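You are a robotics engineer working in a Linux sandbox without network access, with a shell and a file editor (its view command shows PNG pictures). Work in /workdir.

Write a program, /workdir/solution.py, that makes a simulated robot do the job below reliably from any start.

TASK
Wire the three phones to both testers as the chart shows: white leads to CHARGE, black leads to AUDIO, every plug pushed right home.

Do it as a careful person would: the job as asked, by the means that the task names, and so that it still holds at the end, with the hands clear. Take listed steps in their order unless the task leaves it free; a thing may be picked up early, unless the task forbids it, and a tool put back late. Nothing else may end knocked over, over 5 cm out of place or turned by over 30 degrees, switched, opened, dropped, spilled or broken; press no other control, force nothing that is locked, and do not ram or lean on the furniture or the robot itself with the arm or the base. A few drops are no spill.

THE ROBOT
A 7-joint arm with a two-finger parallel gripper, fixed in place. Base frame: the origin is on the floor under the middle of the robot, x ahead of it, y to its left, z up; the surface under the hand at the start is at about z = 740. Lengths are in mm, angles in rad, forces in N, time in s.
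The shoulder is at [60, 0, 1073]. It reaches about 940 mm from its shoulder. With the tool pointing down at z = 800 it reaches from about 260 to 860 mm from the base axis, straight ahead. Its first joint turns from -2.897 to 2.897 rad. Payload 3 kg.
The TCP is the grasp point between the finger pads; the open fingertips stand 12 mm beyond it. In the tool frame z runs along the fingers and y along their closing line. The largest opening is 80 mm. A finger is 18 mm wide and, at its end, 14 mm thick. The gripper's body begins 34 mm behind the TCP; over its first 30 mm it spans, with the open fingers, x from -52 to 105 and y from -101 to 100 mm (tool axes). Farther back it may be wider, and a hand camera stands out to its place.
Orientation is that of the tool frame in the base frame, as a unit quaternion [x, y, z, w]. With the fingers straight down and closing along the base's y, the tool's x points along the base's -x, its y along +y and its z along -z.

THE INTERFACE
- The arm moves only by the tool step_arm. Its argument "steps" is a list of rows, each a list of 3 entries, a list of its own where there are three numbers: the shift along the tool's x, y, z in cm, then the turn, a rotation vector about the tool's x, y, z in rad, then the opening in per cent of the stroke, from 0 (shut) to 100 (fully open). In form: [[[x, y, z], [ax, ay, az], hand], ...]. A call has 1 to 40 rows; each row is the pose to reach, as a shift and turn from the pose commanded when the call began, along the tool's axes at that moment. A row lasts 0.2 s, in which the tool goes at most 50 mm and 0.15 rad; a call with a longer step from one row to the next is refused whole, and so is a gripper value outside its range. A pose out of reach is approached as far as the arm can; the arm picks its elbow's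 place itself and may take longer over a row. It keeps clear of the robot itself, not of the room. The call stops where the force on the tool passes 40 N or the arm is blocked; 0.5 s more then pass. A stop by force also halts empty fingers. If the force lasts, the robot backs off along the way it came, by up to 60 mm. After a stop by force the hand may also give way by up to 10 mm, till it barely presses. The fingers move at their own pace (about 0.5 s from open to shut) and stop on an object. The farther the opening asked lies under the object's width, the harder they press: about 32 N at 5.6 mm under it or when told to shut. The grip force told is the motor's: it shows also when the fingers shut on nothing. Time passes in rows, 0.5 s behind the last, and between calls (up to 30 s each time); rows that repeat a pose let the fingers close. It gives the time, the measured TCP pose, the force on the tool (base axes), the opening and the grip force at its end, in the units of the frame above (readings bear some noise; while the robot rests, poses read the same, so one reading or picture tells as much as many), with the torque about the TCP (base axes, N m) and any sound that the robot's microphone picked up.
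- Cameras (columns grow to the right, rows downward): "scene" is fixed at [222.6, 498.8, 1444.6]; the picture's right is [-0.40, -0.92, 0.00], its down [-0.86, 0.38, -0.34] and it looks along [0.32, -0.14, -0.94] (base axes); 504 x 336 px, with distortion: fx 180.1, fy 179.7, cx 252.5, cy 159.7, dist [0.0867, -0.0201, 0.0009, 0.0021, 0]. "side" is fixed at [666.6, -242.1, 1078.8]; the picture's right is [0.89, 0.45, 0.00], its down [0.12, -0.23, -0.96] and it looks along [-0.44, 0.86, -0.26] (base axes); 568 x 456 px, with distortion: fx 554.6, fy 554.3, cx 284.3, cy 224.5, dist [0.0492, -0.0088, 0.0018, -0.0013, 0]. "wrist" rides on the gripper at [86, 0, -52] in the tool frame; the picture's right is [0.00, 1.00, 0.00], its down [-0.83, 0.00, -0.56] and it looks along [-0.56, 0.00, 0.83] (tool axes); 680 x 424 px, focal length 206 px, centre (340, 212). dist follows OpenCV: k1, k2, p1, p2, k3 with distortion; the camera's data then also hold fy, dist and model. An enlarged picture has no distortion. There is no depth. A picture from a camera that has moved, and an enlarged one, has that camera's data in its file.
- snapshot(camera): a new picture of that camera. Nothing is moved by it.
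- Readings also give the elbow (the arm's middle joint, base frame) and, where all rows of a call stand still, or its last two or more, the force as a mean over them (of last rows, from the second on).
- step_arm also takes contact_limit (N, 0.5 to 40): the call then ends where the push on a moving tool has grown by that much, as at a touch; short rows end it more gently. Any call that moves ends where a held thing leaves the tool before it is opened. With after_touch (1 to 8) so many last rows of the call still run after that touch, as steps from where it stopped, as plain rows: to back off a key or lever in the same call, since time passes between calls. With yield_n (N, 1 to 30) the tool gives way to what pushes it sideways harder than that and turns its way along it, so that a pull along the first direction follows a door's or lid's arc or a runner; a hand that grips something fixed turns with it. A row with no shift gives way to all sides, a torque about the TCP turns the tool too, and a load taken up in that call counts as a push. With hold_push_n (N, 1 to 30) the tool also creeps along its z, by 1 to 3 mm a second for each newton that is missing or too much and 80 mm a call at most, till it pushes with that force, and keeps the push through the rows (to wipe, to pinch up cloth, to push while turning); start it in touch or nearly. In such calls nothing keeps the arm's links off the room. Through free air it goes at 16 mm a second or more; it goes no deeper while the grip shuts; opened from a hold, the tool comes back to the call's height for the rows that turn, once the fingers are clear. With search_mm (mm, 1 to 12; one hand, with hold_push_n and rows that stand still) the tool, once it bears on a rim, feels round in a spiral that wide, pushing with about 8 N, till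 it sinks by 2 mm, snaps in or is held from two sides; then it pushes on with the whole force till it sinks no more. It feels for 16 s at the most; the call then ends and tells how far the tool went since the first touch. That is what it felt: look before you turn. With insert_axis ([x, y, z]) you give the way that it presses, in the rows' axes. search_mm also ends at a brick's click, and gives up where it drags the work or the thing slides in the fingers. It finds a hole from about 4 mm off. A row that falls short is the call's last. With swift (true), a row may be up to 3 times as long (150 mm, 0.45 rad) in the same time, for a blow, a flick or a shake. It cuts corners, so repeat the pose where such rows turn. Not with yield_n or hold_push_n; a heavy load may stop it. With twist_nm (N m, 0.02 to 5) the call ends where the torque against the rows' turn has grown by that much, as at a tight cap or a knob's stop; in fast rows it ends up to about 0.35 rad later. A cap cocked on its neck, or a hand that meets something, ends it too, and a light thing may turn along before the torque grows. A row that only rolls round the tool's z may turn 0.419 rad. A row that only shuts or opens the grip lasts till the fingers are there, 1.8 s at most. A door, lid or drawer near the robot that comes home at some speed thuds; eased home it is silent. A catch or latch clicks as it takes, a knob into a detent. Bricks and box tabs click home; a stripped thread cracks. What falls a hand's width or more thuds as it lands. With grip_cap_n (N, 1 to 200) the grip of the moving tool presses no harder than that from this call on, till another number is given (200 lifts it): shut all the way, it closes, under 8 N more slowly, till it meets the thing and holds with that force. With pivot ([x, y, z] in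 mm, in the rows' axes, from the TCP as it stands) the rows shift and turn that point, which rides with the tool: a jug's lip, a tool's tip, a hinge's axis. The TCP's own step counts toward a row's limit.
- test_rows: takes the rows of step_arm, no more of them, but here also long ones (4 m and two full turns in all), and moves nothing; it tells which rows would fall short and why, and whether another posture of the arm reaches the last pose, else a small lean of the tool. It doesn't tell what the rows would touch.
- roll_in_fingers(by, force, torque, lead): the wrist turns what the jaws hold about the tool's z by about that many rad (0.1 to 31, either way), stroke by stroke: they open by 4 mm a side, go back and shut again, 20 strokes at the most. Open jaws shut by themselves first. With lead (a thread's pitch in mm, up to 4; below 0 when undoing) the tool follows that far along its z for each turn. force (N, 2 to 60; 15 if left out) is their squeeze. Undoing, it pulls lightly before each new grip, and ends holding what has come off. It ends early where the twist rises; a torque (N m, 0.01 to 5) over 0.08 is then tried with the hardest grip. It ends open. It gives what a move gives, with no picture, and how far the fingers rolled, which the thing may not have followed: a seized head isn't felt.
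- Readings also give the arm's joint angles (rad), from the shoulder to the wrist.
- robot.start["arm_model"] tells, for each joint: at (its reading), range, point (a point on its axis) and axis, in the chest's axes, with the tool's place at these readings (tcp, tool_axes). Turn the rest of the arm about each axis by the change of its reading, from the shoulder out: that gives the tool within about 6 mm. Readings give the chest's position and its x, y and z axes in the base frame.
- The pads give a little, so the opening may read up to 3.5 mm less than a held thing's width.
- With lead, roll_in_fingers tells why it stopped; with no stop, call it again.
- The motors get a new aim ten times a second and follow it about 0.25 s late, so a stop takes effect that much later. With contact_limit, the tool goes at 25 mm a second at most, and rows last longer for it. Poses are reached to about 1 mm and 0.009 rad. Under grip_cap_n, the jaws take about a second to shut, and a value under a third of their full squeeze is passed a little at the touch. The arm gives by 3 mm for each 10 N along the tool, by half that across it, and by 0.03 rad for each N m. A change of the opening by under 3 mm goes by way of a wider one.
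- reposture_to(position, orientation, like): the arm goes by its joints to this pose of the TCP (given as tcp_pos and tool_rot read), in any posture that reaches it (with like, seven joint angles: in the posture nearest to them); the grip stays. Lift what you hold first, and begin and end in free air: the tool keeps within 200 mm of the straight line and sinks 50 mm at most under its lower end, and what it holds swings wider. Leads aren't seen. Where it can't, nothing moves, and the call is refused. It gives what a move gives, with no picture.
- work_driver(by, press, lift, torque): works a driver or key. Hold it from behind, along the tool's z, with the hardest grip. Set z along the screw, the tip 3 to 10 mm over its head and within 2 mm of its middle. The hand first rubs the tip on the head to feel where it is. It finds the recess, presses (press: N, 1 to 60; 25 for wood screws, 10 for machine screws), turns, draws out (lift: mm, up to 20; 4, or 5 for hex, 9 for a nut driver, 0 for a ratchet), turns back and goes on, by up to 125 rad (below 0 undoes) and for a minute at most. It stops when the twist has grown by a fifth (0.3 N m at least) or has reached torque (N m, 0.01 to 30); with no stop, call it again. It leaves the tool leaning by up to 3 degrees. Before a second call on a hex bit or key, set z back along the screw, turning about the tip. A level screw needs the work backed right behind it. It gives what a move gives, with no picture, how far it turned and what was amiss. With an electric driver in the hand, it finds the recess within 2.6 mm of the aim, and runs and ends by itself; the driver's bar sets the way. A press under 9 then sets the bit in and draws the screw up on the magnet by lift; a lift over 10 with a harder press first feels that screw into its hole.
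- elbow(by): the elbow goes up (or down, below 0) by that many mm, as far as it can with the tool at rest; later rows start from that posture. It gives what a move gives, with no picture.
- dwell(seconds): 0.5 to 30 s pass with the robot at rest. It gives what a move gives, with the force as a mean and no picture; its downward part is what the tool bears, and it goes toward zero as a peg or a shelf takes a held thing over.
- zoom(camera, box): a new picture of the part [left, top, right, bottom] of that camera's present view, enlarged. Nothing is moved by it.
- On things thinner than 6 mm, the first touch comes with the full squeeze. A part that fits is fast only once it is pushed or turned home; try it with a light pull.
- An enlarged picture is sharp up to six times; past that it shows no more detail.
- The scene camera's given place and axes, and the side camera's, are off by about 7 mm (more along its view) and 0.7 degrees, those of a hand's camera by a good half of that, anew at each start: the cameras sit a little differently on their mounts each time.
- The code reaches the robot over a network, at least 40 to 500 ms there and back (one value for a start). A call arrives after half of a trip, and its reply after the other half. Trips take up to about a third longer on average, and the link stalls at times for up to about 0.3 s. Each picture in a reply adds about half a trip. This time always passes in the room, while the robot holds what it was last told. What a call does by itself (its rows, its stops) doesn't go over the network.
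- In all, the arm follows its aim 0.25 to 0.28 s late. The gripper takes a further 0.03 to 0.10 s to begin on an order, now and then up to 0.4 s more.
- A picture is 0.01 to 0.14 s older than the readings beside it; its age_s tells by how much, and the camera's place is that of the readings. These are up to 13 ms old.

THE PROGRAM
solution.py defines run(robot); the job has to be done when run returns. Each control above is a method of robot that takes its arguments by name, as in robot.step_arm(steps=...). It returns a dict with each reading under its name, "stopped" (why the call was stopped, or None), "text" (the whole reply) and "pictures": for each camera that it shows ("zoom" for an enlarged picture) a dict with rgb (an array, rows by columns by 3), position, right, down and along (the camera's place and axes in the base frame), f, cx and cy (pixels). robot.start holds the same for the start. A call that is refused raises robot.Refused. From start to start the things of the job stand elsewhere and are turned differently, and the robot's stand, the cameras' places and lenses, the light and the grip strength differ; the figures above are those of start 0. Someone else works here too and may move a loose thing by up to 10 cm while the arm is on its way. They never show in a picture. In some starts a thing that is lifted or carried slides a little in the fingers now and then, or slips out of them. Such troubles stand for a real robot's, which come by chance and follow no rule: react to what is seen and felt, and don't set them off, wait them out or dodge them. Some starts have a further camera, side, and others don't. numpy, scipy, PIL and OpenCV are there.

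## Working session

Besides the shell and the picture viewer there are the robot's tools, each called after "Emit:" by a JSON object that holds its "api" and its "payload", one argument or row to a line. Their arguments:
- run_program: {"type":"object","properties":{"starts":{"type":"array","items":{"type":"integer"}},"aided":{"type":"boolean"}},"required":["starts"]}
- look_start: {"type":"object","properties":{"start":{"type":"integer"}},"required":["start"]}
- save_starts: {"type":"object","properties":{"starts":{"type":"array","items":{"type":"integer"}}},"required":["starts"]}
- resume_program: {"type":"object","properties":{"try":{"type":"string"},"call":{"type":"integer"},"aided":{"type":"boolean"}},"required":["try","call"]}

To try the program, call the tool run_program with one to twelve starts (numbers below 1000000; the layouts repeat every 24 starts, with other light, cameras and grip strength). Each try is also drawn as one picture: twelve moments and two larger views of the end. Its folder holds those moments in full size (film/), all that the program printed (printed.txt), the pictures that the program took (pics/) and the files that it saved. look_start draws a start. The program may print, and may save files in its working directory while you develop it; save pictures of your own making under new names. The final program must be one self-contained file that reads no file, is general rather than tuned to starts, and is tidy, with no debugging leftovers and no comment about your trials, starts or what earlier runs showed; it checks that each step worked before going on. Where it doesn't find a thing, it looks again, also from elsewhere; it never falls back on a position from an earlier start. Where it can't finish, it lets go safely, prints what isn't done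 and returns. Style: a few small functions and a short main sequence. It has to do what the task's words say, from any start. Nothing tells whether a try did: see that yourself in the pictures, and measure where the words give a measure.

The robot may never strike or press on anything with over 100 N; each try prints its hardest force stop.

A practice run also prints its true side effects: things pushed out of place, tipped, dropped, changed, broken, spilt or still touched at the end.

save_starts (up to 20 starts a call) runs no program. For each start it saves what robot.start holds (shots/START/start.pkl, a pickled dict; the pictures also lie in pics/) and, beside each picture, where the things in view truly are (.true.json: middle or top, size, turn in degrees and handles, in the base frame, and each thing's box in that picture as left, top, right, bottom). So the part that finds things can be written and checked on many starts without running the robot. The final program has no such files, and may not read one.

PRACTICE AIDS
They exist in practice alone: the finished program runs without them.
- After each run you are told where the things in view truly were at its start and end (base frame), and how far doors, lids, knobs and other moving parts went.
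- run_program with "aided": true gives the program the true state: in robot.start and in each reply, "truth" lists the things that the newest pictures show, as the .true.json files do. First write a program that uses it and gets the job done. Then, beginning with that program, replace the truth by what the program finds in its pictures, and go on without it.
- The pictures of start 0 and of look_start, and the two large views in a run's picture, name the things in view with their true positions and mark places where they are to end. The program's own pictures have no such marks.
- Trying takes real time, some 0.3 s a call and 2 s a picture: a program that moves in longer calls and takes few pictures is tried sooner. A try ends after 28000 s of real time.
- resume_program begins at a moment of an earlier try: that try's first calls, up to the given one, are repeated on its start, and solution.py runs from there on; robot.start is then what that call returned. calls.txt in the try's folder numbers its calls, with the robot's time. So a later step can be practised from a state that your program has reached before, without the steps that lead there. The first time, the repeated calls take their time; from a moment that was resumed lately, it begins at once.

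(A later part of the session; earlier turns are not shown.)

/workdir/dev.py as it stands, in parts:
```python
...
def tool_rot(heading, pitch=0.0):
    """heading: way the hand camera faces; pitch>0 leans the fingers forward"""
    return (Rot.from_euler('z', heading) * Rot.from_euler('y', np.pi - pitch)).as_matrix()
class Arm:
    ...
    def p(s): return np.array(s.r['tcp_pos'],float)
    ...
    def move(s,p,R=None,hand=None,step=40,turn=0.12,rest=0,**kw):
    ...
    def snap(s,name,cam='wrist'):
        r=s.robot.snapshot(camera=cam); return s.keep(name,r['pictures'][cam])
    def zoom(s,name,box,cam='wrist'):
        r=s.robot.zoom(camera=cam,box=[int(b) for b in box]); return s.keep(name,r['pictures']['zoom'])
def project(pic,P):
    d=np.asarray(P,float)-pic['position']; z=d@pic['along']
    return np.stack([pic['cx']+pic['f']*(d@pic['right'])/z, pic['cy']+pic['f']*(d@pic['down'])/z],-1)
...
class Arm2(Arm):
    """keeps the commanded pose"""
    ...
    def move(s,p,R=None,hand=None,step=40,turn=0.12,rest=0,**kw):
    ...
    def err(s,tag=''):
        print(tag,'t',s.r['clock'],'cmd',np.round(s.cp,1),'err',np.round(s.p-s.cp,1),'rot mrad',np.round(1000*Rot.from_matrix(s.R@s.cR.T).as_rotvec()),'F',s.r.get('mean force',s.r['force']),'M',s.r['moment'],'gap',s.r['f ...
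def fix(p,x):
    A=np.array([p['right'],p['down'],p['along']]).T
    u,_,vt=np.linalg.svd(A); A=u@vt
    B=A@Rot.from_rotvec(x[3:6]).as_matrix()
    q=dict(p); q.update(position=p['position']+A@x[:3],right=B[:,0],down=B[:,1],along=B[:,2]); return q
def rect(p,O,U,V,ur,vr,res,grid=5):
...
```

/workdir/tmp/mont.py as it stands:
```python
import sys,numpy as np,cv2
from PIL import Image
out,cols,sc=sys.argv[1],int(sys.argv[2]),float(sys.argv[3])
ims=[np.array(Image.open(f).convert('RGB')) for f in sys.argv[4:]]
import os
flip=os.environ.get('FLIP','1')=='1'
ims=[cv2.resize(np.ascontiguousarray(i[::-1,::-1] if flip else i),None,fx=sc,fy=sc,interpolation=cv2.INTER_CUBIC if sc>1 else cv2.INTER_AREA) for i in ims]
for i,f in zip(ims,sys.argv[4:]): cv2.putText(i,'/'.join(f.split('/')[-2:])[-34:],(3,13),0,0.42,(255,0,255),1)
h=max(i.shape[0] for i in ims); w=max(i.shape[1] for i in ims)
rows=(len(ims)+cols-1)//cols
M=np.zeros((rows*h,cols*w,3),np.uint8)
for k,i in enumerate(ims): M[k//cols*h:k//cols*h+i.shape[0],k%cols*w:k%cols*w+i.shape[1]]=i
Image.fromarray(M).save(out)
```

```bash
cd /workdir; D=runs/008_start2; cat $D/printed.txt;  python3 tmp/mont.py tmp/a.png 3 0.9 $D/{w,s,b}{front,in,done}.png $D/mid.png
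```

```text
grasp t 6.8 cmd [610.  161.9 752.9] err [-0.8  0.1  0.4] rot mrad [-2. -0. -3.] F [-0.1, -0.2, -0.5] M [-0.04, -0.02, 0.01] gap 26.0 
shut t 7.8 cmd [610.  161.9 752.9] err [-0.8  0.1  0.4] rot mrad [-2. -0. -3.] F [-0.22, 0.06, 0.08] M [0.0, 0.01, 0.01] gap 14.6 
front t 14.0 cmd [659.2 275.4 784.5] err [-0.5  0.4 -0.5] rot mrad [-2. -4.  4.] F [-0.4, 0.1, 0.0] M [-0.03, 0.01, -0.01] gap 14.6 
want [661.85 275.8  784.3 ]
    wide white plug [661.0, 276.0, 775.0] -89.0 90 [771.0, 779.0]
in -2.1 t 15.6 cmd [660.2 275.4 784.5] err [-0.5  0.4 -0.4] rot mrad [-2. -4.  6.] F [-0.19, -0.35, 0.16] M [0.01, 0.0, -0.04] gap 14.6 
in -1.1 t 16.8 cmd [661.2 275.4 784.5] err [-0.5  0.4 -0.6] rot mrad [-2. -4.  6.] F [0.11, 0.26, 0.11] M [0.04, -0.02, -0.04] gap 14.6 
in 0.0 t 18.1 cmd [662.2 275.4 784.5] err [-0.3 -0.2 -0.3] rot mrad [-2. -6.  6.] F [0.18, 0.35, 0.63] M [0.02, 0.02, 0.04] gap 14.6 
in 0.8 t 19.3 cmd [663.2 275.4 784.5] err [-0.6 -0.1 -0.3] rot mrad [-2. -4.  6.] F [-0.86, 0.21, 0.17] M [0.02, -0.03, -0.02] gap 14.6 
in 1.4 t 20.5 cmd [664.2 275.4 784.5] err [-1.   0.2 -0.2] rot mrad [-2. -4.  6.] F [-1.88, -0.2, -0.44] M [-0.03, -0.02, -0.04] gap 14.6 
in 2.0 t 21.7 cmd [665.2 275.4 784.5] err [-1.3  0.2  0. ] rot mrad [-4. -4.  4.] F [-3.36, -0.56, -0.29] M [-0.03, 0.02, -0.01] gap 14.6 
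in 2.9 t 22.9 cmd [666.2 275.4 784.5] err [-1.5  0.6 -0.2] rot mrad [-4. -2.  4.] F [-4.53, -0.88, 0.69] M [-0.04, 0.03, -0.02] gap 14.6 
in 3.4 t 24.1 cmd [667.2 275.4 784.5] err [-2.   0.8 -0.1] rot mrad [-2.  2. -2.] F [-5.93, 0.87, 0.83] M [-0.03, 0.04, 0.03] gap 14.6 
in 3.4 t 25.3 cmd [668.2 275.4 784.5] err [-3.   0.8 -0.1] rot mrad [-2.  2. -2.] F [-6.09, 0.74, 1.0] M [-0.01, 0.01, 0.06] gap 14.6 
in 4.1 t 26.5 cmd [669.2 275.4 784.5] err [-3.2  0.8 -0.1] rot mrad [-4.  4. -2.] F [-8.44, -0.28, 2.03] M [0.02, 0.05, 0.02] gap 14.6 
in 5.2 t 27.7 cmd [670.2 275.4 784.5] err [-3.1  0.8  0. ] rot mrad [-4.  4. -2.] F [-9.93, -0.71, 2.0] M [0.0, 0.01, -0.02] gap 14.6 
in 6.4 t 28.9 cmd [671.2 275.4 784.5] err [-3.   0.6  0. ] rot mrad [-4.  2. -2.] F [-8.07, -0.04, 1.14] M [-0.02, 0.06, 0.01] gap 14.6 
in 7.2 t 30.1 cmd [672.2 275.4 784.5] err [-3.1  0.9  0. ] rot mrad [-4.  2. -2.] F [-7.85, -0.41, 0.96] M [-0.03, 0.04, -0.01] gap 14.6 
in 8.6 t 31.3 cmd [673.2 275.4 784.5] err [-2.7  0.8  0. ] rot mrad [-4.  2. -2.] F [-7.83, -0.22, 1.26] M [0.0, 0.03, -0.01] gap 14.6 
in 9.1 t 32.4 cmd [674.2 275.4 784.5] err [-3.2  0.8  0. ] rot mrad [-4.  2. -2.] F [-8.16, -0.2, 1.47] M [0.01, 0.05, -0.02] gap 14.6 
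in 9.1 t 33.6 cmd [675.2 275.4 784.5] err [-4.2  0.9  0. ] rot mrad [-4.  4. -2.] F [-9.18, -0.41, 1.99] M [-0.02, 0.02, -0.02] gap 14.6 
in 9.1 t 34.8 cmd [676.2 275.4 784.5] err [-5.2  0.9 -0.2] rot mrad [-6.  6. -2.] F [-14.95, -1.77, 4.6] M [0.0, 0.06, -0.01] gap 14.6 
in 9.2 t 36.0 cmd [677.2 275.4 784.5] err [-6.1  0.9 -0.2] rot mrad [-6.  8. -4.] F [-18.22, -3.03, 5.55] M [-0.05, 0.09, -0.01] gap 14.6 
    wide white plug [674.0, 276.0, 775.0] -90.0 90 [771.0, 779.0]
open t 38.4 cmd [671.1 275.4 784.5] err [-1.1 -0.1 -0.1] rot mrad [-2. -2. -2.] F [-0.2, 0.48, -0.15] M [-0.03, 0.01, -0.01] gap 21.6 
up t 39.6 cmd [671.1 275.4 824.5] err [-0.6  0.  -0.7] rot mrad [-2.  0. -2.] F [0.6, -1.0, -0.1] M [0.01, 0.0, -0.01] gap 21.6 
    wide white plug [674.0, 276.0, 775.0] -90.0 90 [771.0, 779.0]
    wide white plug [649.0, 388.0, 744.0] -97.0 90 [740.0, 748.0]
    slim white plug [644.0, 346.0, 743.0] -97.0 90 [740.0, 746.0]
    wide white plug [562.0, 265.0, 744.0] -89.0 90 [740.0, 748.0]
    slim white plug [562.0, 223.0, 743.0] -89.0 90 [740.0, 746.0]
    wide white plug [674.0, 276.0, 775.0] -90.0 90 [771.0, 779.0]
    slim white plug [614.0, 121.0, 743.0] -103.0 90 [740.0, 746.0]
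    black plug [611.0, 72.0, 744.0] -95.0 90 [740.0, 748.0]
    black plug [607.0, 30.0, 744.0] -95.0 90 [740.0, 748.0]
    black plug [583.0, -20.0, 744.0] -101.0 90 [740.0, 748.0]
    black plug [574.0, -61.0, 744.0] -101.0 90 [740.0, 748.0]
grasp t 44.8 cmd [610.9 121.6 753. ] err [ 0.4 -0.3  0.1] rot mrad [0. 4. 2.] F [-0.3, -0.4, 0.3] M [0.01, 0.0, 0.02] gap 21.6 
shut t 45.8 cmd [610.9 121.6 753. ] err [ 0.4 -0.3  0. ] rot mrad [0. 4. 2.] F [-0.25, -0.19, 0.1] M [0.0, 0.02, -0.02] gap 10.6 
front t 53.5 cmd [660.5 198.7 785.2] err [0.7 0.7 0.7] rot mrad [-2.  2. -2.] F [-0.1, -0.5, -0.4] M [0.01, 0.02, 0.02] gap 10.6 
want [663.85 198.9  785.1 ]
    slim white plug [665.0, 199.0, 777.0] -90.0 90 [773.0, 780.0]
in -2.6 t 55.1 cmd [661.5 198.7 785.2] err [-0.3  0.6  0.8] rot mrad [-2.  2. -2.] F [0.23, -0.16, -0.15] M [0.03, 0.04, -0.04] gap 10.6 
in -2.0 t 56.3 cmd [662.5 198.7 785.2] err [-0.6  1.   0.7] rot mrad [-2.  2. -2.] F [0.06, 0.05, -0.15] M [0.02, -0.02, -0.01] gap 10.6 
in -0.6 t 57.5 cmd [663.5 198.7 785.2] err [-0.3  1.1 -0.9] rot mrad [-2.  2. -2.] F [-0.21, -0.34, -0.87] M [0.01, 0.0, 0.0] gap 10.6 
in -0.1 t 58.7 cmd [664.5 198.7 785.2] err [-0.7  1.  -0.3] rot mrad [-2.  2. -2.] F [-1.12, -0.09, -0.98] M [0.0, 0.03, 0.02] gap 10.6 
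in 0.9 t 59.9 cmd [665.5 198.7 785.2] err [-0.7  1.1 -0.5] rot mrad [-2.  4. -2.] F [-1.98, 0.06, -1.18] M [-0.01, 0.01, 0.0] gap 10.6 
in 0.9 t 61.1 cmd [666.5 198.7 785.2] err [-1.7  1.1 -0.5] rot mrad [-2.  4. -2.] F [-2.41, -0.38, -1.36] M [0.01, 0.02, -0.03] gap 10.6 
in 1.9 t 62.3 cmd [667.5 198.7 785.2] err [-1.8  1.2 -0.8] rot mrad [-2.  6. -0.] F [-4.86, 0.49, -0.46] M [0.03, 0.05, 0.03] gap 10.6 
in 2.4 t 63.5 cmd [668.5 198.7 785.2] err [-2.2  0.8 -0.8] rot mrad [-2.  8. -2.] F [-6.92, -0.17, -0.55] M [0.02, 0.05, 0.01] gap 10.6 
in 2.9 t 64.7 cmd [669.5 198.7 785.2] err [-2.8  0.7 -0.8] rot mrad [-2.  8. -0.] F [-8.08, 0.28, -0.41] M [0.01, 0.07, -0.03] gap 10.6 
in 2.9 t 65.9 cmd [670.5 198.7 785.2] err [-3.7  0.8 -0.7] rot mrad [-2.  8. -0.] F [-8.61, 0.01, -0.48] M [0.0, 0.09, -0.01] gap 10.6 
in 3.9 t 67.1 cmd [671.5 198.7 785.2] err [-3.7  0.6 -0.7] rot mrad [-2.  8. -0.] F [-9.75, 0.03, -0.51] M [0.04, 0.09, -0.03] gap 10.6 
in 6.0 t 68.3 cmd [672.5 198.7 785.2] err [-2.6  0.8 -0.8] rot mrad [-2.  8. -2.] F [-8.13, -0.1, -1.34] M [0.04, 0.1, -0.01] gap 10.6 
in 7.0 t 69.5 cmd [673.5 198.7 785.2] err [-2.6  0.6 -0.8] rot mrad [-2.  6. -2.] F [-7.87, 0.24, 0.52] M [-0.01, 0.08, 0.03] gap 10.6 
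in 7.1 t 70.8 cmd [674.5 198.7 785.2] err [-3.5  0.6 -0.7] rot mrad [-2.  8. -2.] F [-12.47, -1.15, 0.7] M [-0.04, 0.08, 0.0] gap 10.6 
in 7.2 t 72.0 cmd [675.5 198.7 785.2] err [-4.4  0.6 -0.7] rot mrad [-2.  8. -2.] F [-12.1, -1.07, 0.35] M [-0.02, 0.1, -0.01] gap 10.6 
in 7.2 t 73.2 cmd [676.5 198.7 785.2] err [-5.4  0.6 -0.8] rot mrad [-2.  8. -0.] F [-16.3, -0.46, 3.15] M [0.0, 0.06, -0.01] gap 10.6 
    slim white plug [674.0, 199.0, 775.0] -90.0 89 [772.0, 779.0]
open t 75.5 cmd [671.1 198.7 785.2] err [ 0.1 -0.5 -0.5] rot mrad [-2.  2. -0.] F [-0.47, 0.25, -0.18] M [-0.02, -0.02, -0.01] gap 17.6 
up t 76.7 cmd [671.1 198.7 825.2] err [ 1.  -0.1 -1.2] rot mrad [-2.  2. -2.] F [-0.1, -0.7, -0.1] M [-0.05, 0.0, -0.01] gap 17.6 
    slim white plug [674.0, 199.0, 775.0] -90.0 90 [772.0, 778.0]
grasp t 84.5 cmd [604.7  71.9 753.3] err [-0.3 -0.  -0.8] rot mrad [0. 4. 1.] F [0.6, -0.4, -0.5] M [0.03, -0.03, -0.02] gap 17.6 
shut t 85.5 cmd [604.7  71.9 753.3] err [ 0.3  0.2 -0.5] rot mrad [0. 4. 1.] F [0.12, 0.08, -0.05] M [-0.01, 0.05, -0.05] gap 6.5 
front t 93.0 cmd [653.3 171.4 783.7] err [0.2 0.2 0.3] rot mrad [-4.  2.  2.] F [0.1, -1.0, 0.7] M [0.04, -0.02, -0.03] gap 6.5 
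want [656.85 171.9  783.5 ]
    black plug [659.0, 172.0, 775.0] -90.0 90 [771.0, 779.0]
in -2.4 t 94.7 cmd [654.3 171.4 783.7] err [0.2 0.7 0.1] rot mrad [-4.  2.  2.] F [-0.06, 0.23, -0.29] M [0.01, -0.01, 0.02] gap 6.5 
in -1.4 t 95.9 cmd [655.3 171.4 783.7] err [ 0.2  0.7 -0.1] rot mrad [-4.  2.  2.] F [0.09, 0.12, -0.34] M [-0.01, 0.0, 0.0] gap 6.5 
in -0.2 t 97.1 cmd [656.3 171.4 783.7] err [0.3 0.6 0. ] rot mrad [-4.  2.  2.] F [0.33, 0.19, -0.28] M [0.01, 0.02, 0.01] gap 6.5 
in 0.5 t 98.3 cmd [657.3 171.4 783.7] err [ 0.1  1.  -0.5] rot mrad [-4.  2.  2.] F [0.27, -0.18, -0.21] M [0.02, 0.02, -0.01] gap 6.5 
in 1.5 t 99.5 cmd [658.3 171.4 783.7] err [ 0.1  0.9 -0.3] rot mrad [-4.  2.  2.] F [-0.31, 0.08, -0.34] M [-0.02, -0.01, 0.0] gap 6.5 
in 2.4 t 100.7 cmd [659.3 171.4 783.7] err [-0.1  0.7 -0.3] rot mrad [-4.  2.  2.] F [-0.32, -0.55, 0.37] M [0.02, -0.03, -0.05] gap 6.5 
in 3.1 t 101.9 cmd [660.3 171.4 783.7] err [-0.3  0.7 -0.2] rot mrad [-4.  2.  2.] F [-0.56, -0.47, 0.47] M [-0.03, -0.02, 0.0] gap 6.5 
in 3.9 t 103.0 cmd [661.3 171.4 783.7] err [-0.5  0.7 -0.2] rot mrad [-4.  0.  2.] F [-1.85, -0.58, 2.05] M [-0.02, -0.05, -0.02] gap 6.5 
in 4.6 t 104.3 cmd [662.3 171.4 783.7] err [-0.8  0.5  0. ] rot mrad [-2.  2.  4.] F [-2.41, 0.79, 1.41] M [0.0, 0.01, 0.06] gap 6.5 
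in 5.5 t 105.5 cmd [663.3 171.4 783.7] err [-0.9  0.4 -0.1] rot mrad [-2.  4.  4.] F [-3.54, 0.78, 1.5] M [0.03, 0.0, 0.03] gap 6.5 
in 7.2 t 106.7 cmd [664.3 171.4 783.7] err [-0.2  0.5  0. ] rot mrad [-2.  2.  4.] F [-2.68, 1.12, 0.5] M [-0.01, 0.02, 0.03] gap 6.5 
in 7.6 t 107.9 cmd [665.3 171.4 783.7] err [-0.8  0.5  0.1] rot mrad [-4.  2.  2.] F [-2.53, 0.3, 0.77] M [-0.02, 0.0, 0.01] gap 6.5 
in 8.5 t 109.1 cmd [666.3 171.4 783.7] err [-0.9  0.6 -0.3] rot mrad [-4.  2.  2.] F [-3.85, -0.39, 1.26] M [0.02, -0.03, -0.02] gap 6.5 
in 8.9 t 110.3 cmd [667.3 171.4 783.7] err [-1.5  0.6 -0.3] rot mrad [-4.  4.  2.] F [-5.57, -1.14, 1.35] M [0.01, 0.01, -0.03] gap 6.5 
in 9.0 t 111.6 cmd [668.3 171.4 783.7] err [-2.4  0.5 -0.3] rot mrad [-4.  4.  4.] F [-6.37, 0.43, 2.05] M [-0.02, 0.01, 0.0] gap 6.5 
in 9.9 t 112.8 cmd [669.3 171.4 783.7] err [-2.6  0.6 -0.2] rot mrad [-4.  4.  2.] F [-7.41, -1.25, 2.92] M [-0.01, -0.01, -0.01] gap 6.5 
in 10.2 t 114.0 cmd [670.3 171.4 783.7] err [-3.2  0.6 -0.2] rot mrad [-4.  6.  2.] F [-9.45, -1.35, 3.37] M [0.01, -0.03, -0.01] gap 6.5 
in 11.9 t 115.1 cmd [671.3 171.4 783.7] err [-2.5  0.5  0. ] rot mrad [-4.  4.  4.] F [-8.01, 0.06, 3.12] M [-0.02, 0.01, 0.01] gap 6.5 
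in 12.6 t 116.3 cmd [672.3 171.4 783.7] err [-2.8  0.6  0.1] rot mrad [-4.  4.  2.] F [-7.87, -1.42, 2.78] M [0.02, 0.01, -0.02] gap 6.5 
in 14.4 t 117.5 cmd [673.3 171.4 783.7] err [-2.1  0.6  0. ] rot mrad [-4.  6.  2.] F [-8.19, -1.29, 2.19] M [0.0, 0.0, -0.01] gap 6.5 
in 14.9 t 118.7 cmd [674.3 171.4 783.7] err [-2.6  0.6  0. ] rot mrad [-6.  8.  2.] F [-11.59, -1.52, 4.22] M [-0.05, 0.03, -0.11] gap 6.5 
in 14.9 t 120.0 cmd [675.3 171.4 783.7] err [-3.6  0.6  0. ] rot mrad [-4.  8.  4.] F [-12.62, -0.62, 4.12] M [0.01, 0.04, -0.03] gap 6.5 
in 14.9 t 121.2 cmd [676.3 171.4 783.7] err [-4.6  0.6  0.1] rot mrad [-4.  8.  4.] F [-15.71, -0.76, 5.28] M [-0.01, -0.01, 0.0] gap 6.5 
    black plug [677.0, 172.0, 775.0] -90.0 90 [771.0, 779.0]
open t 123.7 cmd [671.7 171.4 783.7] err [ 0.   0.6 -0.1] rot mrad [-4.  2.  2.] F [-0.28, -0.49, -0.03] M [0.04, 0.02, 0.01] gap 13.8 
up t 124.9 cmd [671.7 171.4 823.6] err [-1.   0.9 -0.3] rot mrad [-2.  2.  2.] F [-0.6, -0.3, -0.6] M [0.02, -0.03, -0.04] gap 13.8 
    black plug [677.0, 173.0, 775.0] -90.0 90 [771.0, 779.0]
    wide white plug [649.0, 388.0, 744.0] -97.0 90 [740.0, 748.0]
    slim white plug [644.0, 346.0, 743.0] -97.0 90 [740.0, 746.0]
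    wide white plug [562.0, 265.0, 744.0] -89.0 90 [740.0, 748.0]
    slim white plug [562.0, 223.0, 743.0] -89.0 90 [740.0, 746.0]
    wide white plug [674.0, 276.0, 775.0] -90.0 90 [771.0, 779.0]
    slim white plug [674.0, 200.0, 775.0] -91.0 91 [771.0, 778.0]
    black plug [677.0, 173.0, 775.0] -90.0 90 [771.0, 779.0]
    black plug [608.0, 30.0, 744.0] -101.0 90 [740.0, 748.0]
    black plug [583.0, -20.0, 744.0] -101.0 90 [740.0, 748.0]
    black plug [574.0, -61.0, 744.0] -101.0 90 [740.0, 748.0]
```

View /workdir/tmp/a.png

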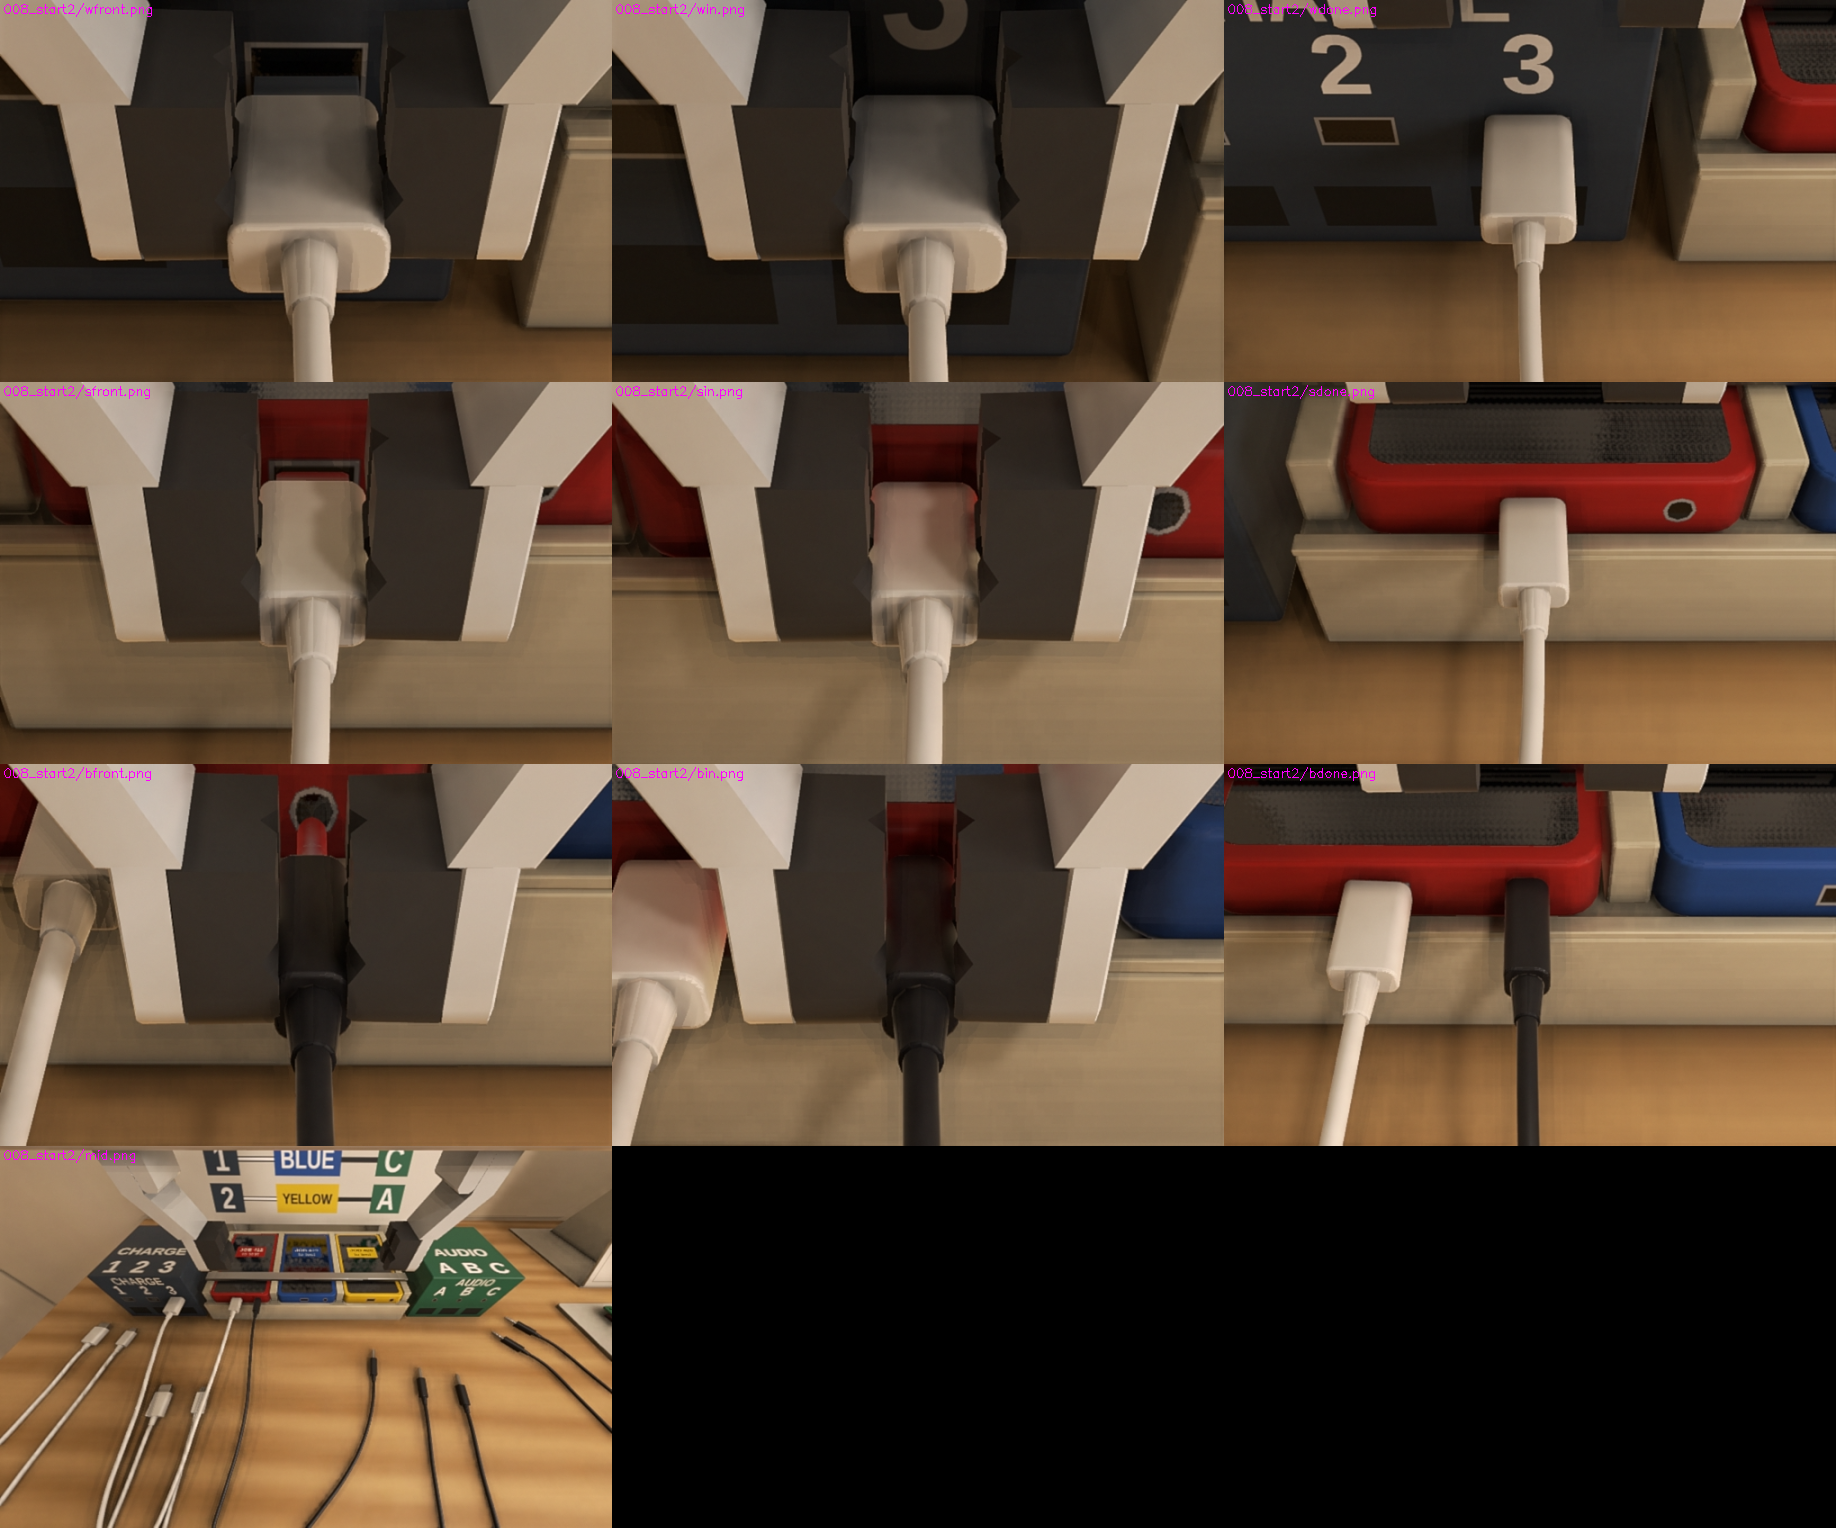

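```bash
cd /workdir; cat > tmp/m.py <<'E'
import sys; sys.path.insert(0,'/workdir')
from dev import *
x=np.load('tmp/x2.npy'); D='runs/007_start2/'
L=lambda n: fix(pickle.load(open(D+n+'.pkl','rb')),x)
O=np.array([684.85,109.9,740])
a=rect(L('mid'),O+[0,0,70],[0,-1,0],[-1,0,0],(-300,300),(-150,20),0.4,20)
b=rect(L('mid'),O+[0,0,43],[0,-1,0],[-1,0,0],(-300,300),(-190,20),0.4,20)
c=np.hstack([rect(L(n),O+[0,y,0],[0,-1,0],[0,0,-1],(-75,75),(-80,10),0.3,10) for n,y in(('c27',198),('c21',86),('c03',-198))])
Image.fromarray(np.vstack([a,b,c[:,:a.shape[1]]])).save('tmp/a.png')
E
python3 tmp/m.py
cat > solution.py <<'E'
import sys; sys.path.insert(0,'/workdir')
from dev import *
import time
def run(robot):
    a=Arm2(robot)
    for y,yaw,z in [(-88,0,757),(-148,0,757),(-168,0,757),(-228,0,757),(-88,30,757),(-88,-30,757),(-88,0,770),(0,0,757)]:
        R=tool_rot(np.radians(yaw))
        a.move([580,y,830],R,10); a.move([580,y,z+5],R); a.move([590,y,z+5],R); 
        a.move([675,y,z+5],R,step=4,contact_limit=3); a.err(f'{y} {yaw} {z} gap to face {684.85-a.p[0]:.1f}')
        a.move(a.cp-[10,0,0]); a.move(a.cp+[0,0,70])
    for k,yaw in enumerate((-60,30)):
        a.move([400,-200,1100],tool_rot(np.radians(yaw)),10,rest=2)
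        s=a.snap(f's{k}','side'); c=project(s,a.p+[0,0,50])
        a.zoom(f'zs{k}',[max(c[0]-200,0),max(c[1]-160,0),min(c[0]+200,568),min(c[1]+160,456)],'side')
        s=a.snap(f't{k}','scene'); c=project(s,a.p+[0,0,50])
        a.zoom(f'zt{k}',[c[0]-75,c[1]-50,c[0]+75,c[1]+50],'scene')
    a.move([470,110,1020],tool_rot(0),100,rest=2)
    for b in ([0,0,340,275],[0,0,100,300],[0,0,680,200],[-50,0,300,200]):
        try: z=a.zoom('q',b); print(b,z['rgb'].shape,z['f'],z['cx'],z['cy'])
        except Exception as e: print(b,e)
E
```

```text
(no output)
```

View /workdir/tmp/a.png

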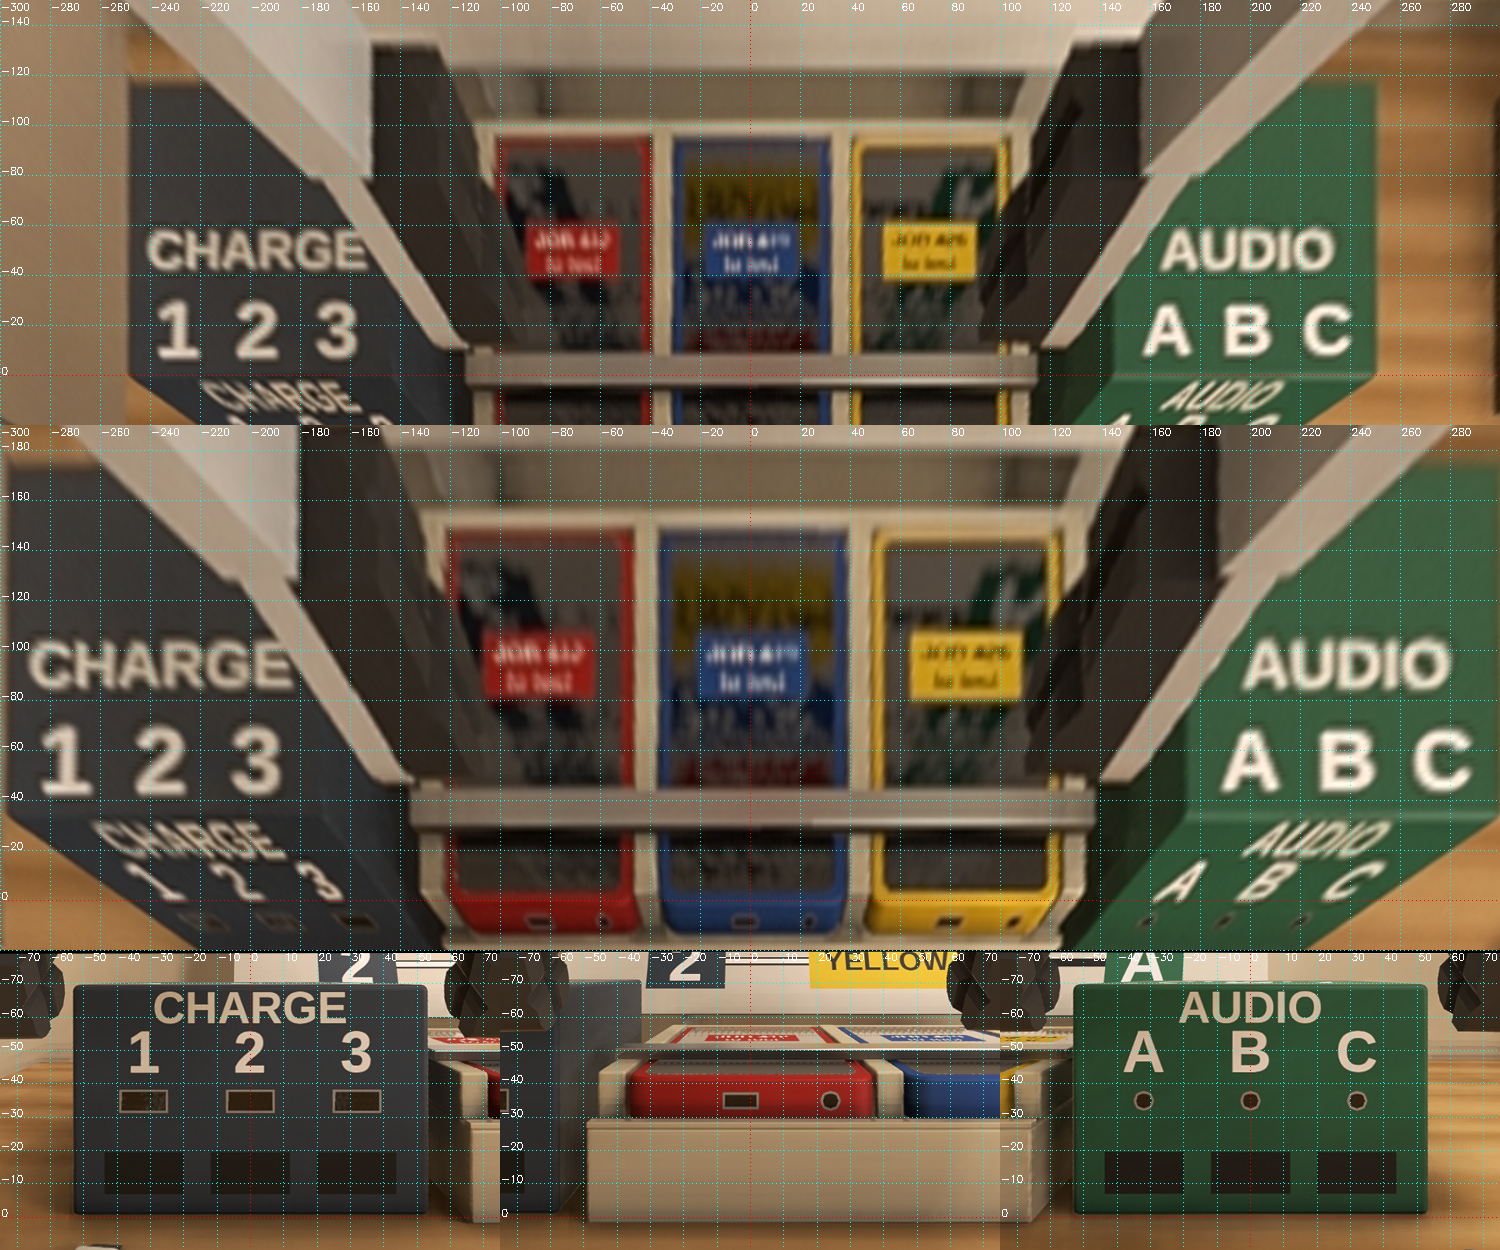

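Emit:
{"api": "run_program", "payload": {
  "starts": [2]
}}

```text
start 2: the program ran to its end; ended at 89 s after 63 calls; force stops 0; side effects: none; picture: runs/009_start2/film.png
truly, at the start (base frame, mm): white usb lead middle [522.0, 383.0, 742.0]; wide white plug middle [649.0, 388.0, 744.0], turned -97.0 degrees; slim white plug middle [644.0, 346.0, 743.0], turned -97.0 degrees; white usb lead middle [437.0, 243.0, 742.0]; wide white plug middle [562.0, 265.0, 744.0], turned -89.0 degrees; slim white plug middle [562.0, 223.0, 743.0], turned -89.0 degrees; white usb lead middle [487.0, 138.0, 742.0]; wide white plug middle [612.0, 162.0, 744.0], turned -89.0 degrees; slim white plug middle [613.0, 120.0, 743.0], turned -89.0 degrees; black audio lead middle [481.0, 63.0, 742.0]; black plug middle [611.0, 72.0, 744.0], turned -95.0 degrees; black plug middle [607.0, 30.0, 744.0], turned -95.0 degrees; black audio lead middle [453.0, -16.0, 742.0]; black plug middle [583.0, -20.0, 744.0], turned -101.0 degrees; black plug middle [574.0, -61.0, 744.0], turned -101.0 degrees; black audio lead middle [536.0, -220.0, 742.0]
truly, at the end (base frame, mm): white usb lead middle [522.0, 383.0, 742.0]; wide white plug middle [649.0, 388.0, 744.0], turned -97.0 degrees; slim white plug middle [644.0, 346.0, 743.0], turned -97.0 degrees; white usb lead middle [437.0, 243.0, 742.0]; wide white plug middle [562.0, 265.0, 744.0], turned -89.0 degrees; slim white plug middle [562.0, 223.0, 743.0], turned -89.0 degrees; white usb lead middle [487.0, 138.0, 742.0]; wide white plug middle [612.0, 162.0, 744.0], turned -89.0 degrees; slim white plug middle [613.0, 120.0, 743.0], turned -89.0 degrees; black audio lead middle [481.0, 63.0, 742.0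]; black plug middle [611.0, 72.0, 744.0], turned -95.0 degrees; black plug middle [607.0, 30.0, 744.0], turned -95.0 degrees; black audio lead middle [453.0, -16.0, 742.0]; black plug middle [583.0, -20.0, 744.0], turned -101.0 degrees; black plug middle [574.0, -61.0, 744.0], turned -101.0 degrees; black audio lead middle [536.0, -220.0, 742.0]
-88 0 757 gap to face 51.8 t 7.3 cmd [633.1 -88.  762. ] err [ 0.   0.6 -1. ] rot mrad [-2. -2. -0.] F [1.2, 0.4, 0.2] M [0.0, 0.01, 0.01] gap 8.5 stop
-148 0 757 gap to face 51.6 t 15.1 cmd [ 633.2 -148.   762. ] err [ 0.   0.  -0.4] rot mrad [-2. -4. -0.] F [-0.1, -0.1, -0.2] M [-0.01, 0.03, 0.0] gap 8.5 stop
-168 0 757 gap to face 17.9 t 24.8 cmd [ 667. -168.  762.] err [ 0.   0.4 -0.2] rot mrad [ 0. -2.  0.] F [-0.5, -0.4, 0.5] M [0.02, -0.02, 0.02] gap 8.5 stop
-228 0 757 gap to face 17.1 t 34.6 cmd [ 667.8 -228.   762. ] err [ 0.  -0.3  0. ] rot mrad [-0. -2.  4.] F [-0.5, 0.0, 1.3] M [0.06, -0.1, 0.1] gap 8.5 stop
-88 30 757 gap to face 52.9 t 43.0 cmd [632. -88. 762.] err [ 0.  -0.4  0.2] rot mrad [-1. -4.  0.] F [-0.1, 0.5, 0.3] M [0.01, -0.04, -0.01] gap 8.5 stop
-88 -30 757 gap to face 52.8 t 52.4 cmd [632.1 -88.  762. ] err [ 0.   0.2 -0.2] rot mrad [ 1. -2. -2.] F [0.8, -0.1, 0.1] M [0.02, 0.02, 0.05] gap 8.5 stop
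-88 0 770 gap to face 10.2 t 63.4 cmd [674.6 -88.  775. ] err [ 0.  -0.7  0.8] rot mrad [ 0. -2. -2.] F [-0.8, 0.4, 0.1] M [0.02, 0.02, -0.03] gap 8.5 stop
0 0 757 gap to face 18.9 t 73.2 cmd [666.   0. 762.] err [ 0.   0.3 -0.3] rot mrad [-2. -4. -4.] F [0.4, 0.1, 0.1] M [-0.08, 0.0, -0.01] gap 8.5 stop
[0, 0, 340, 275] (424, 680, 3) 317.5 524.2 326.9
[0, 0, 100, 300] (424, 680, 3) 291.0 480.5 299.6
[0, 0, 680, 200] (424, 680, 3) 205.9 340.0 212.0
[-50, 0, 300, 200] -50 is not a number from 0 to 680
```

```bash
cd /workdir; D=runs/009_start2; FLIP=0 python3 tmp/mont.py tmp/a.png 3 0.9 $D/z[st]?.png $D/q.png
```

```text
(no output)
```

View /workdir/tmp/a.png

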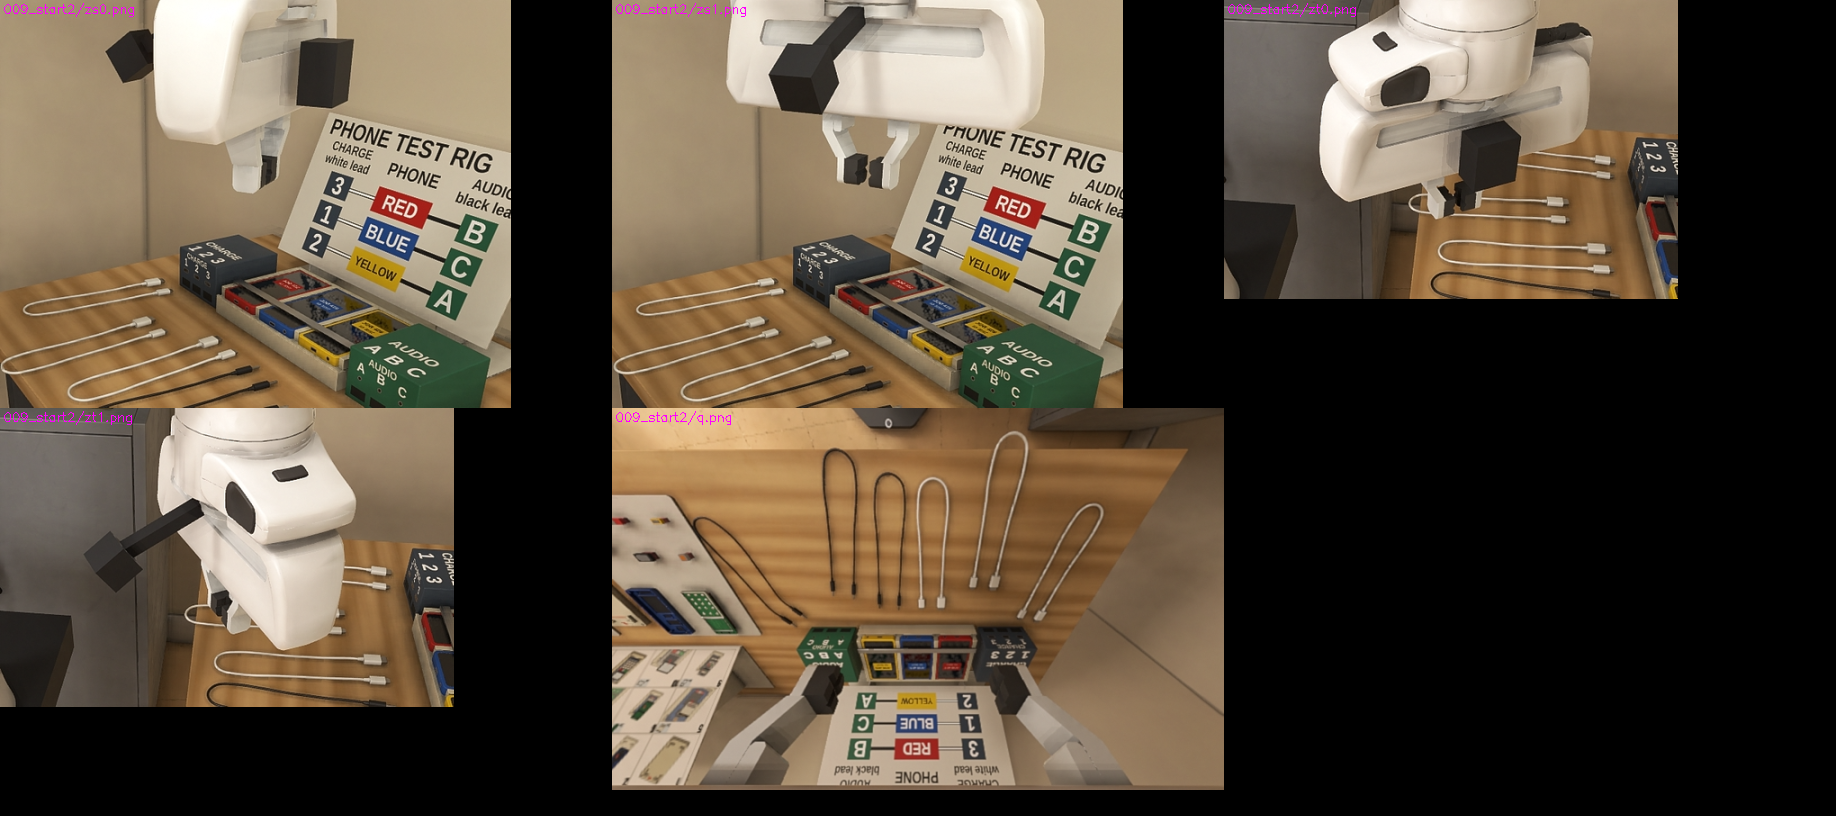

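```bash
cd /workdir; cat > tmp/coarse.py <<'E'
import sys; sys.path.insert(0,'/workdir')
from dev import *
import time
def ramp(v,lo,hi): return np.clip((v-lo)/(hi-lo),0,1)
def colour_maps(rgb):
    r,g,b=cv2.split(cv2.GaussianBlur(rgb,(0,0),0.8).astype(np.float32)+6)
    return dict(green=ramp(g/np.maximum(r,b),1.05,1.25), navy=ramp(b/r,0.7,0.85)*ramp(g/b,1.25,1.1)*ramp(g,140,100),
      red=ramp(r/g,2.0,2.6)*ramp(b/g,0.6,0.8), blue=ramp(b/r,1.3,1.7), yellow=ramp(g/b,2.4,3.2)*ramp(g/r,0.68,0.76),
      wood=ramp(r/b,1.5,1.9)*ramp(r/g,2.0,1.8)*ramp(r/g,1.1,1.2))
def grid(xs,ys,zs): return np.stack(np.meshgrid(xs,ys,zs),-1).reshape(-1,3).astype(float)
def tester(y): return np.vstack([grid([4,33,70,112],y+np.array([-48,48]),[70]),grid([75,112],[y],[70]),grid([0],y+np.array([-48,48]),[6,45]),grid([0],[y],[26])])
def phone(y): return np.vstack([grid([0],y+np.array([-25,-12,14]),[38]),grid([86,104],y+np.array([-18,18]),[43])])
MARKS=[('green',tester(-198),2),('navy',tester(198),1),('red',phone(86),.5),('blue',phone(0),.5),('yellow',phone(-86),.5),('wood',grid([-15],np.arange(-240,241,60),[0]),.5)]
def search(p,xs,ys,yaws):
    maps=colour_maps(p['rgb']); O=grid(xs,ys,[740]); best=(-1,)
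    for yaw in yaws:
        R=Rot.from_euler('z',yaw).as_matrix(); s=0
        for c,P,w in MARKS:
            W=O[:,None]+P@R.T; uv=project(p,W).astype(np.float32); uv[(W-p['position'])@p['along']<10]=-9
            s=s+w*cv2.remap(maps[c],uv[...,0],uv[...,1],cv2.INTER_LINEAR).mean(1)
        i=s.argmax()
        if s[i]>best[0]: best=(s[i],O[i],yaw)
    return best
if __name__=='__main__':
  out=[]
  for i in range(24):
    p=pickle.load(open(f'shots/{i}/start.pkl','rb'))['pictures']['wrist']; t=time.time()
    s,o,y=search(p,np.arange(0,950,15),np.arange(-900,900,15),np.radians(np.arange(-90,91,5)))
    s,o,y=search(p,o[0]+np.arange(-24,25,3),o[1]+np.arange(-24,25,3),y+np.radians(np.arange(-6,6.1,.75)))
    R=Rot.from_euler('z',y).as_matrix()
    print(i,round(s,2),o,round(np.degrees(y),1),'radius',[round(np.linalg.norm((o+R@[-14,u,0])[:2]-[60,0])) for u in (230,0,-230)],'base in rig',np.round((-o@R)[:2]),round(time.time()-t,1))
    im=p['rgb'].copy()
    for c,P,w in MARKS:
        for u in project(p,o+P@R.T): cv2.circle(im,(int(u[0]),int(u[1])),2,(255,0,255),-1)
    out.append(cv2.resize(im,None,fx=.5,fy=.5,interpolation=cv2.INTER_AREA))
  Image.fromarray(np.vstack([np.hstack(out[r*4:r*4+4]) for r in range(6)])).save('tmp/a.png')
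E
python3 tmp/coarse.py
```

```text
0 3.45 [375. 594. 740.] 45.0 radius [760, 659, 630] base in rig [-685. -155.] 4.6
1 3.58 [471. 564. 740.] 45.0 radius [755, 684, 686] base in rig [-732.  -66.] 4.3
2 3.97 [693. 111. 740.] -1.5 radius [712, 629, 624] base in rig [-690. -129.] 4.0
3 3.41 [402. 636. 740.] 45.0 radius [807, 709, 678] base in rig [-734. -165.] 3.9
4 3.18 [420. 558. 740.] 45.0 radius [735, 650, 641] base in rig [-692.  -98.] 3.9
5 3.13 [402. 636. 740.] 46.0 radius [803, 709, 682] base in rig [-737. -153.] 4.0
6 4.15 [441. 597. 740.] 45.0 radius [778, 695, 682] base in rig [-734. -110.] 4.3
7 3.92 [438. 456. 740.] 45.0 radius [642, 578, 602] base in rig [-632.  -13.] 4.2
8 3.73 [ 450. -447.  740.] -45.8 radius [611, 579, 635] base in rig [-634.  -10.] 4.3
9 3.27 [405. 564. 740.] 42.8 radius [745, 648, 624] base in rig [-680. -139.] 4.3
10 4.23 [441. 531. 740.] 45.0 radius [715, 640, 643] base in rig [-687.  -64.] 4.4
11 3.48 [783. 108. 740.] -0.8 radius [788, 717, 716] base in rig [-782. -118.] 4.2
12 3.47 [543. 567. 740.] 45.0 radius [784, 731, 748] base in rig [-785.  -17.] 4.5
13 4.29 [438. 519. 740.] 44.2 radius [705, 628, 631] base in rig [-676.  -66.] 3.8
14 3.4 [372. 534. 740.] 45.0 radius [701, 605, 589] base in rig [-641. -115.] 3.3
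15 2.88 [501. 528. 740.] 42.8 radius [740, 674, 683] base in rig [-726.  -48.] 3.8
16 2.26 [738. 102. 740.] 0.8 radius [740, 672, 679] base in rig [-739.  -92.] 4.5
17 4.71 [474. 564. 740.] 45.0 radius [756, 686, 689] base in rig [-734.  -64.] 4.5
18 3.14 [486. 492. 740.] 44.2 radius [696, 637, 658] base in rig [-691.  -13.] 3.9
19 2.67 [399. 486. 740.] 47.2 radius [652, 579, 592] base in rig [-628.  -37.] 4.4
20 3.26 [390. 570. 740.] 44.2 radius [742, 645, 622] base in rig [-677. -136.] 4.3
21 4.2 [339. 630. 740.] 44.2 radius [792, 676, 626] base in rig [-682. -215.] 4.1
22 4.24 [ 591. -375.  740.] -45.8 radius [716, 636, 635] base in rig [-681. -162.] 4.2
23 3.11 [303. 666. 740.] 46.5 radius [817, 696, 639] base in rig [-692. -239.] 4.2
```

```bash
cd /workdir; cat > tmp/m.py <<'E'
import sys; sys.path.insert(0,'/workdir'); sys.path.insert(0,'/workdir/tmp')
from dev import *
from coarse import colour_maps
x=np.load('tmp/x2.npy'); D='runs/007_start2/'
L=lambda n: fix(pickle.load(open(D+n+'.pkl','rb')),x)
O=np.array([684.85,109.9,740])
from scipy.optimize import minimize
ps=[L(n) for n in('hi','chart','chart2')]
def im(p,v,res=1): 
    t=v[1]; return rect(p,O+[v[0],0,0],[0,-1,0],[-np.sin(t),0,-np.cos(t)],(-200,200),(-380,-40),res,0)
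def cost(v):
    I=[cv2.GaussianBlur(im(p,v),(0,0),1.5).astype(float)[150:300,130:270] for p in ps]
    return -sum(np.corrcoef(I[i].ravel(),I[j].ravel())[0,1] for i,j in((0,1),(0,2),(1,2)))
best=min(((cost((a,t)),a,t) for a in range(140,230,6) for t in np.arange(0,.7,.05)))
r=minimize(cost,best[1:],method='Nelder-Mead'); print(best,r.x,r.fun)
v=r.x; t=v[1]
Image.fromarray(np.hstack([rect(p,O+[v[0],0,0],[0,-1,0],[-np.sin(t),0,-np.cos(t)],(-220,220),(-400,-20),.5,20) for p in ps[1:]])).save('tmp/a.png')
E
python3 tmp/m.py
```

```text
(np.float64(-2.9547394786907355), 152, np.float64(0.4)) [153.77205239   0.38164643] -2.960656792296933
```

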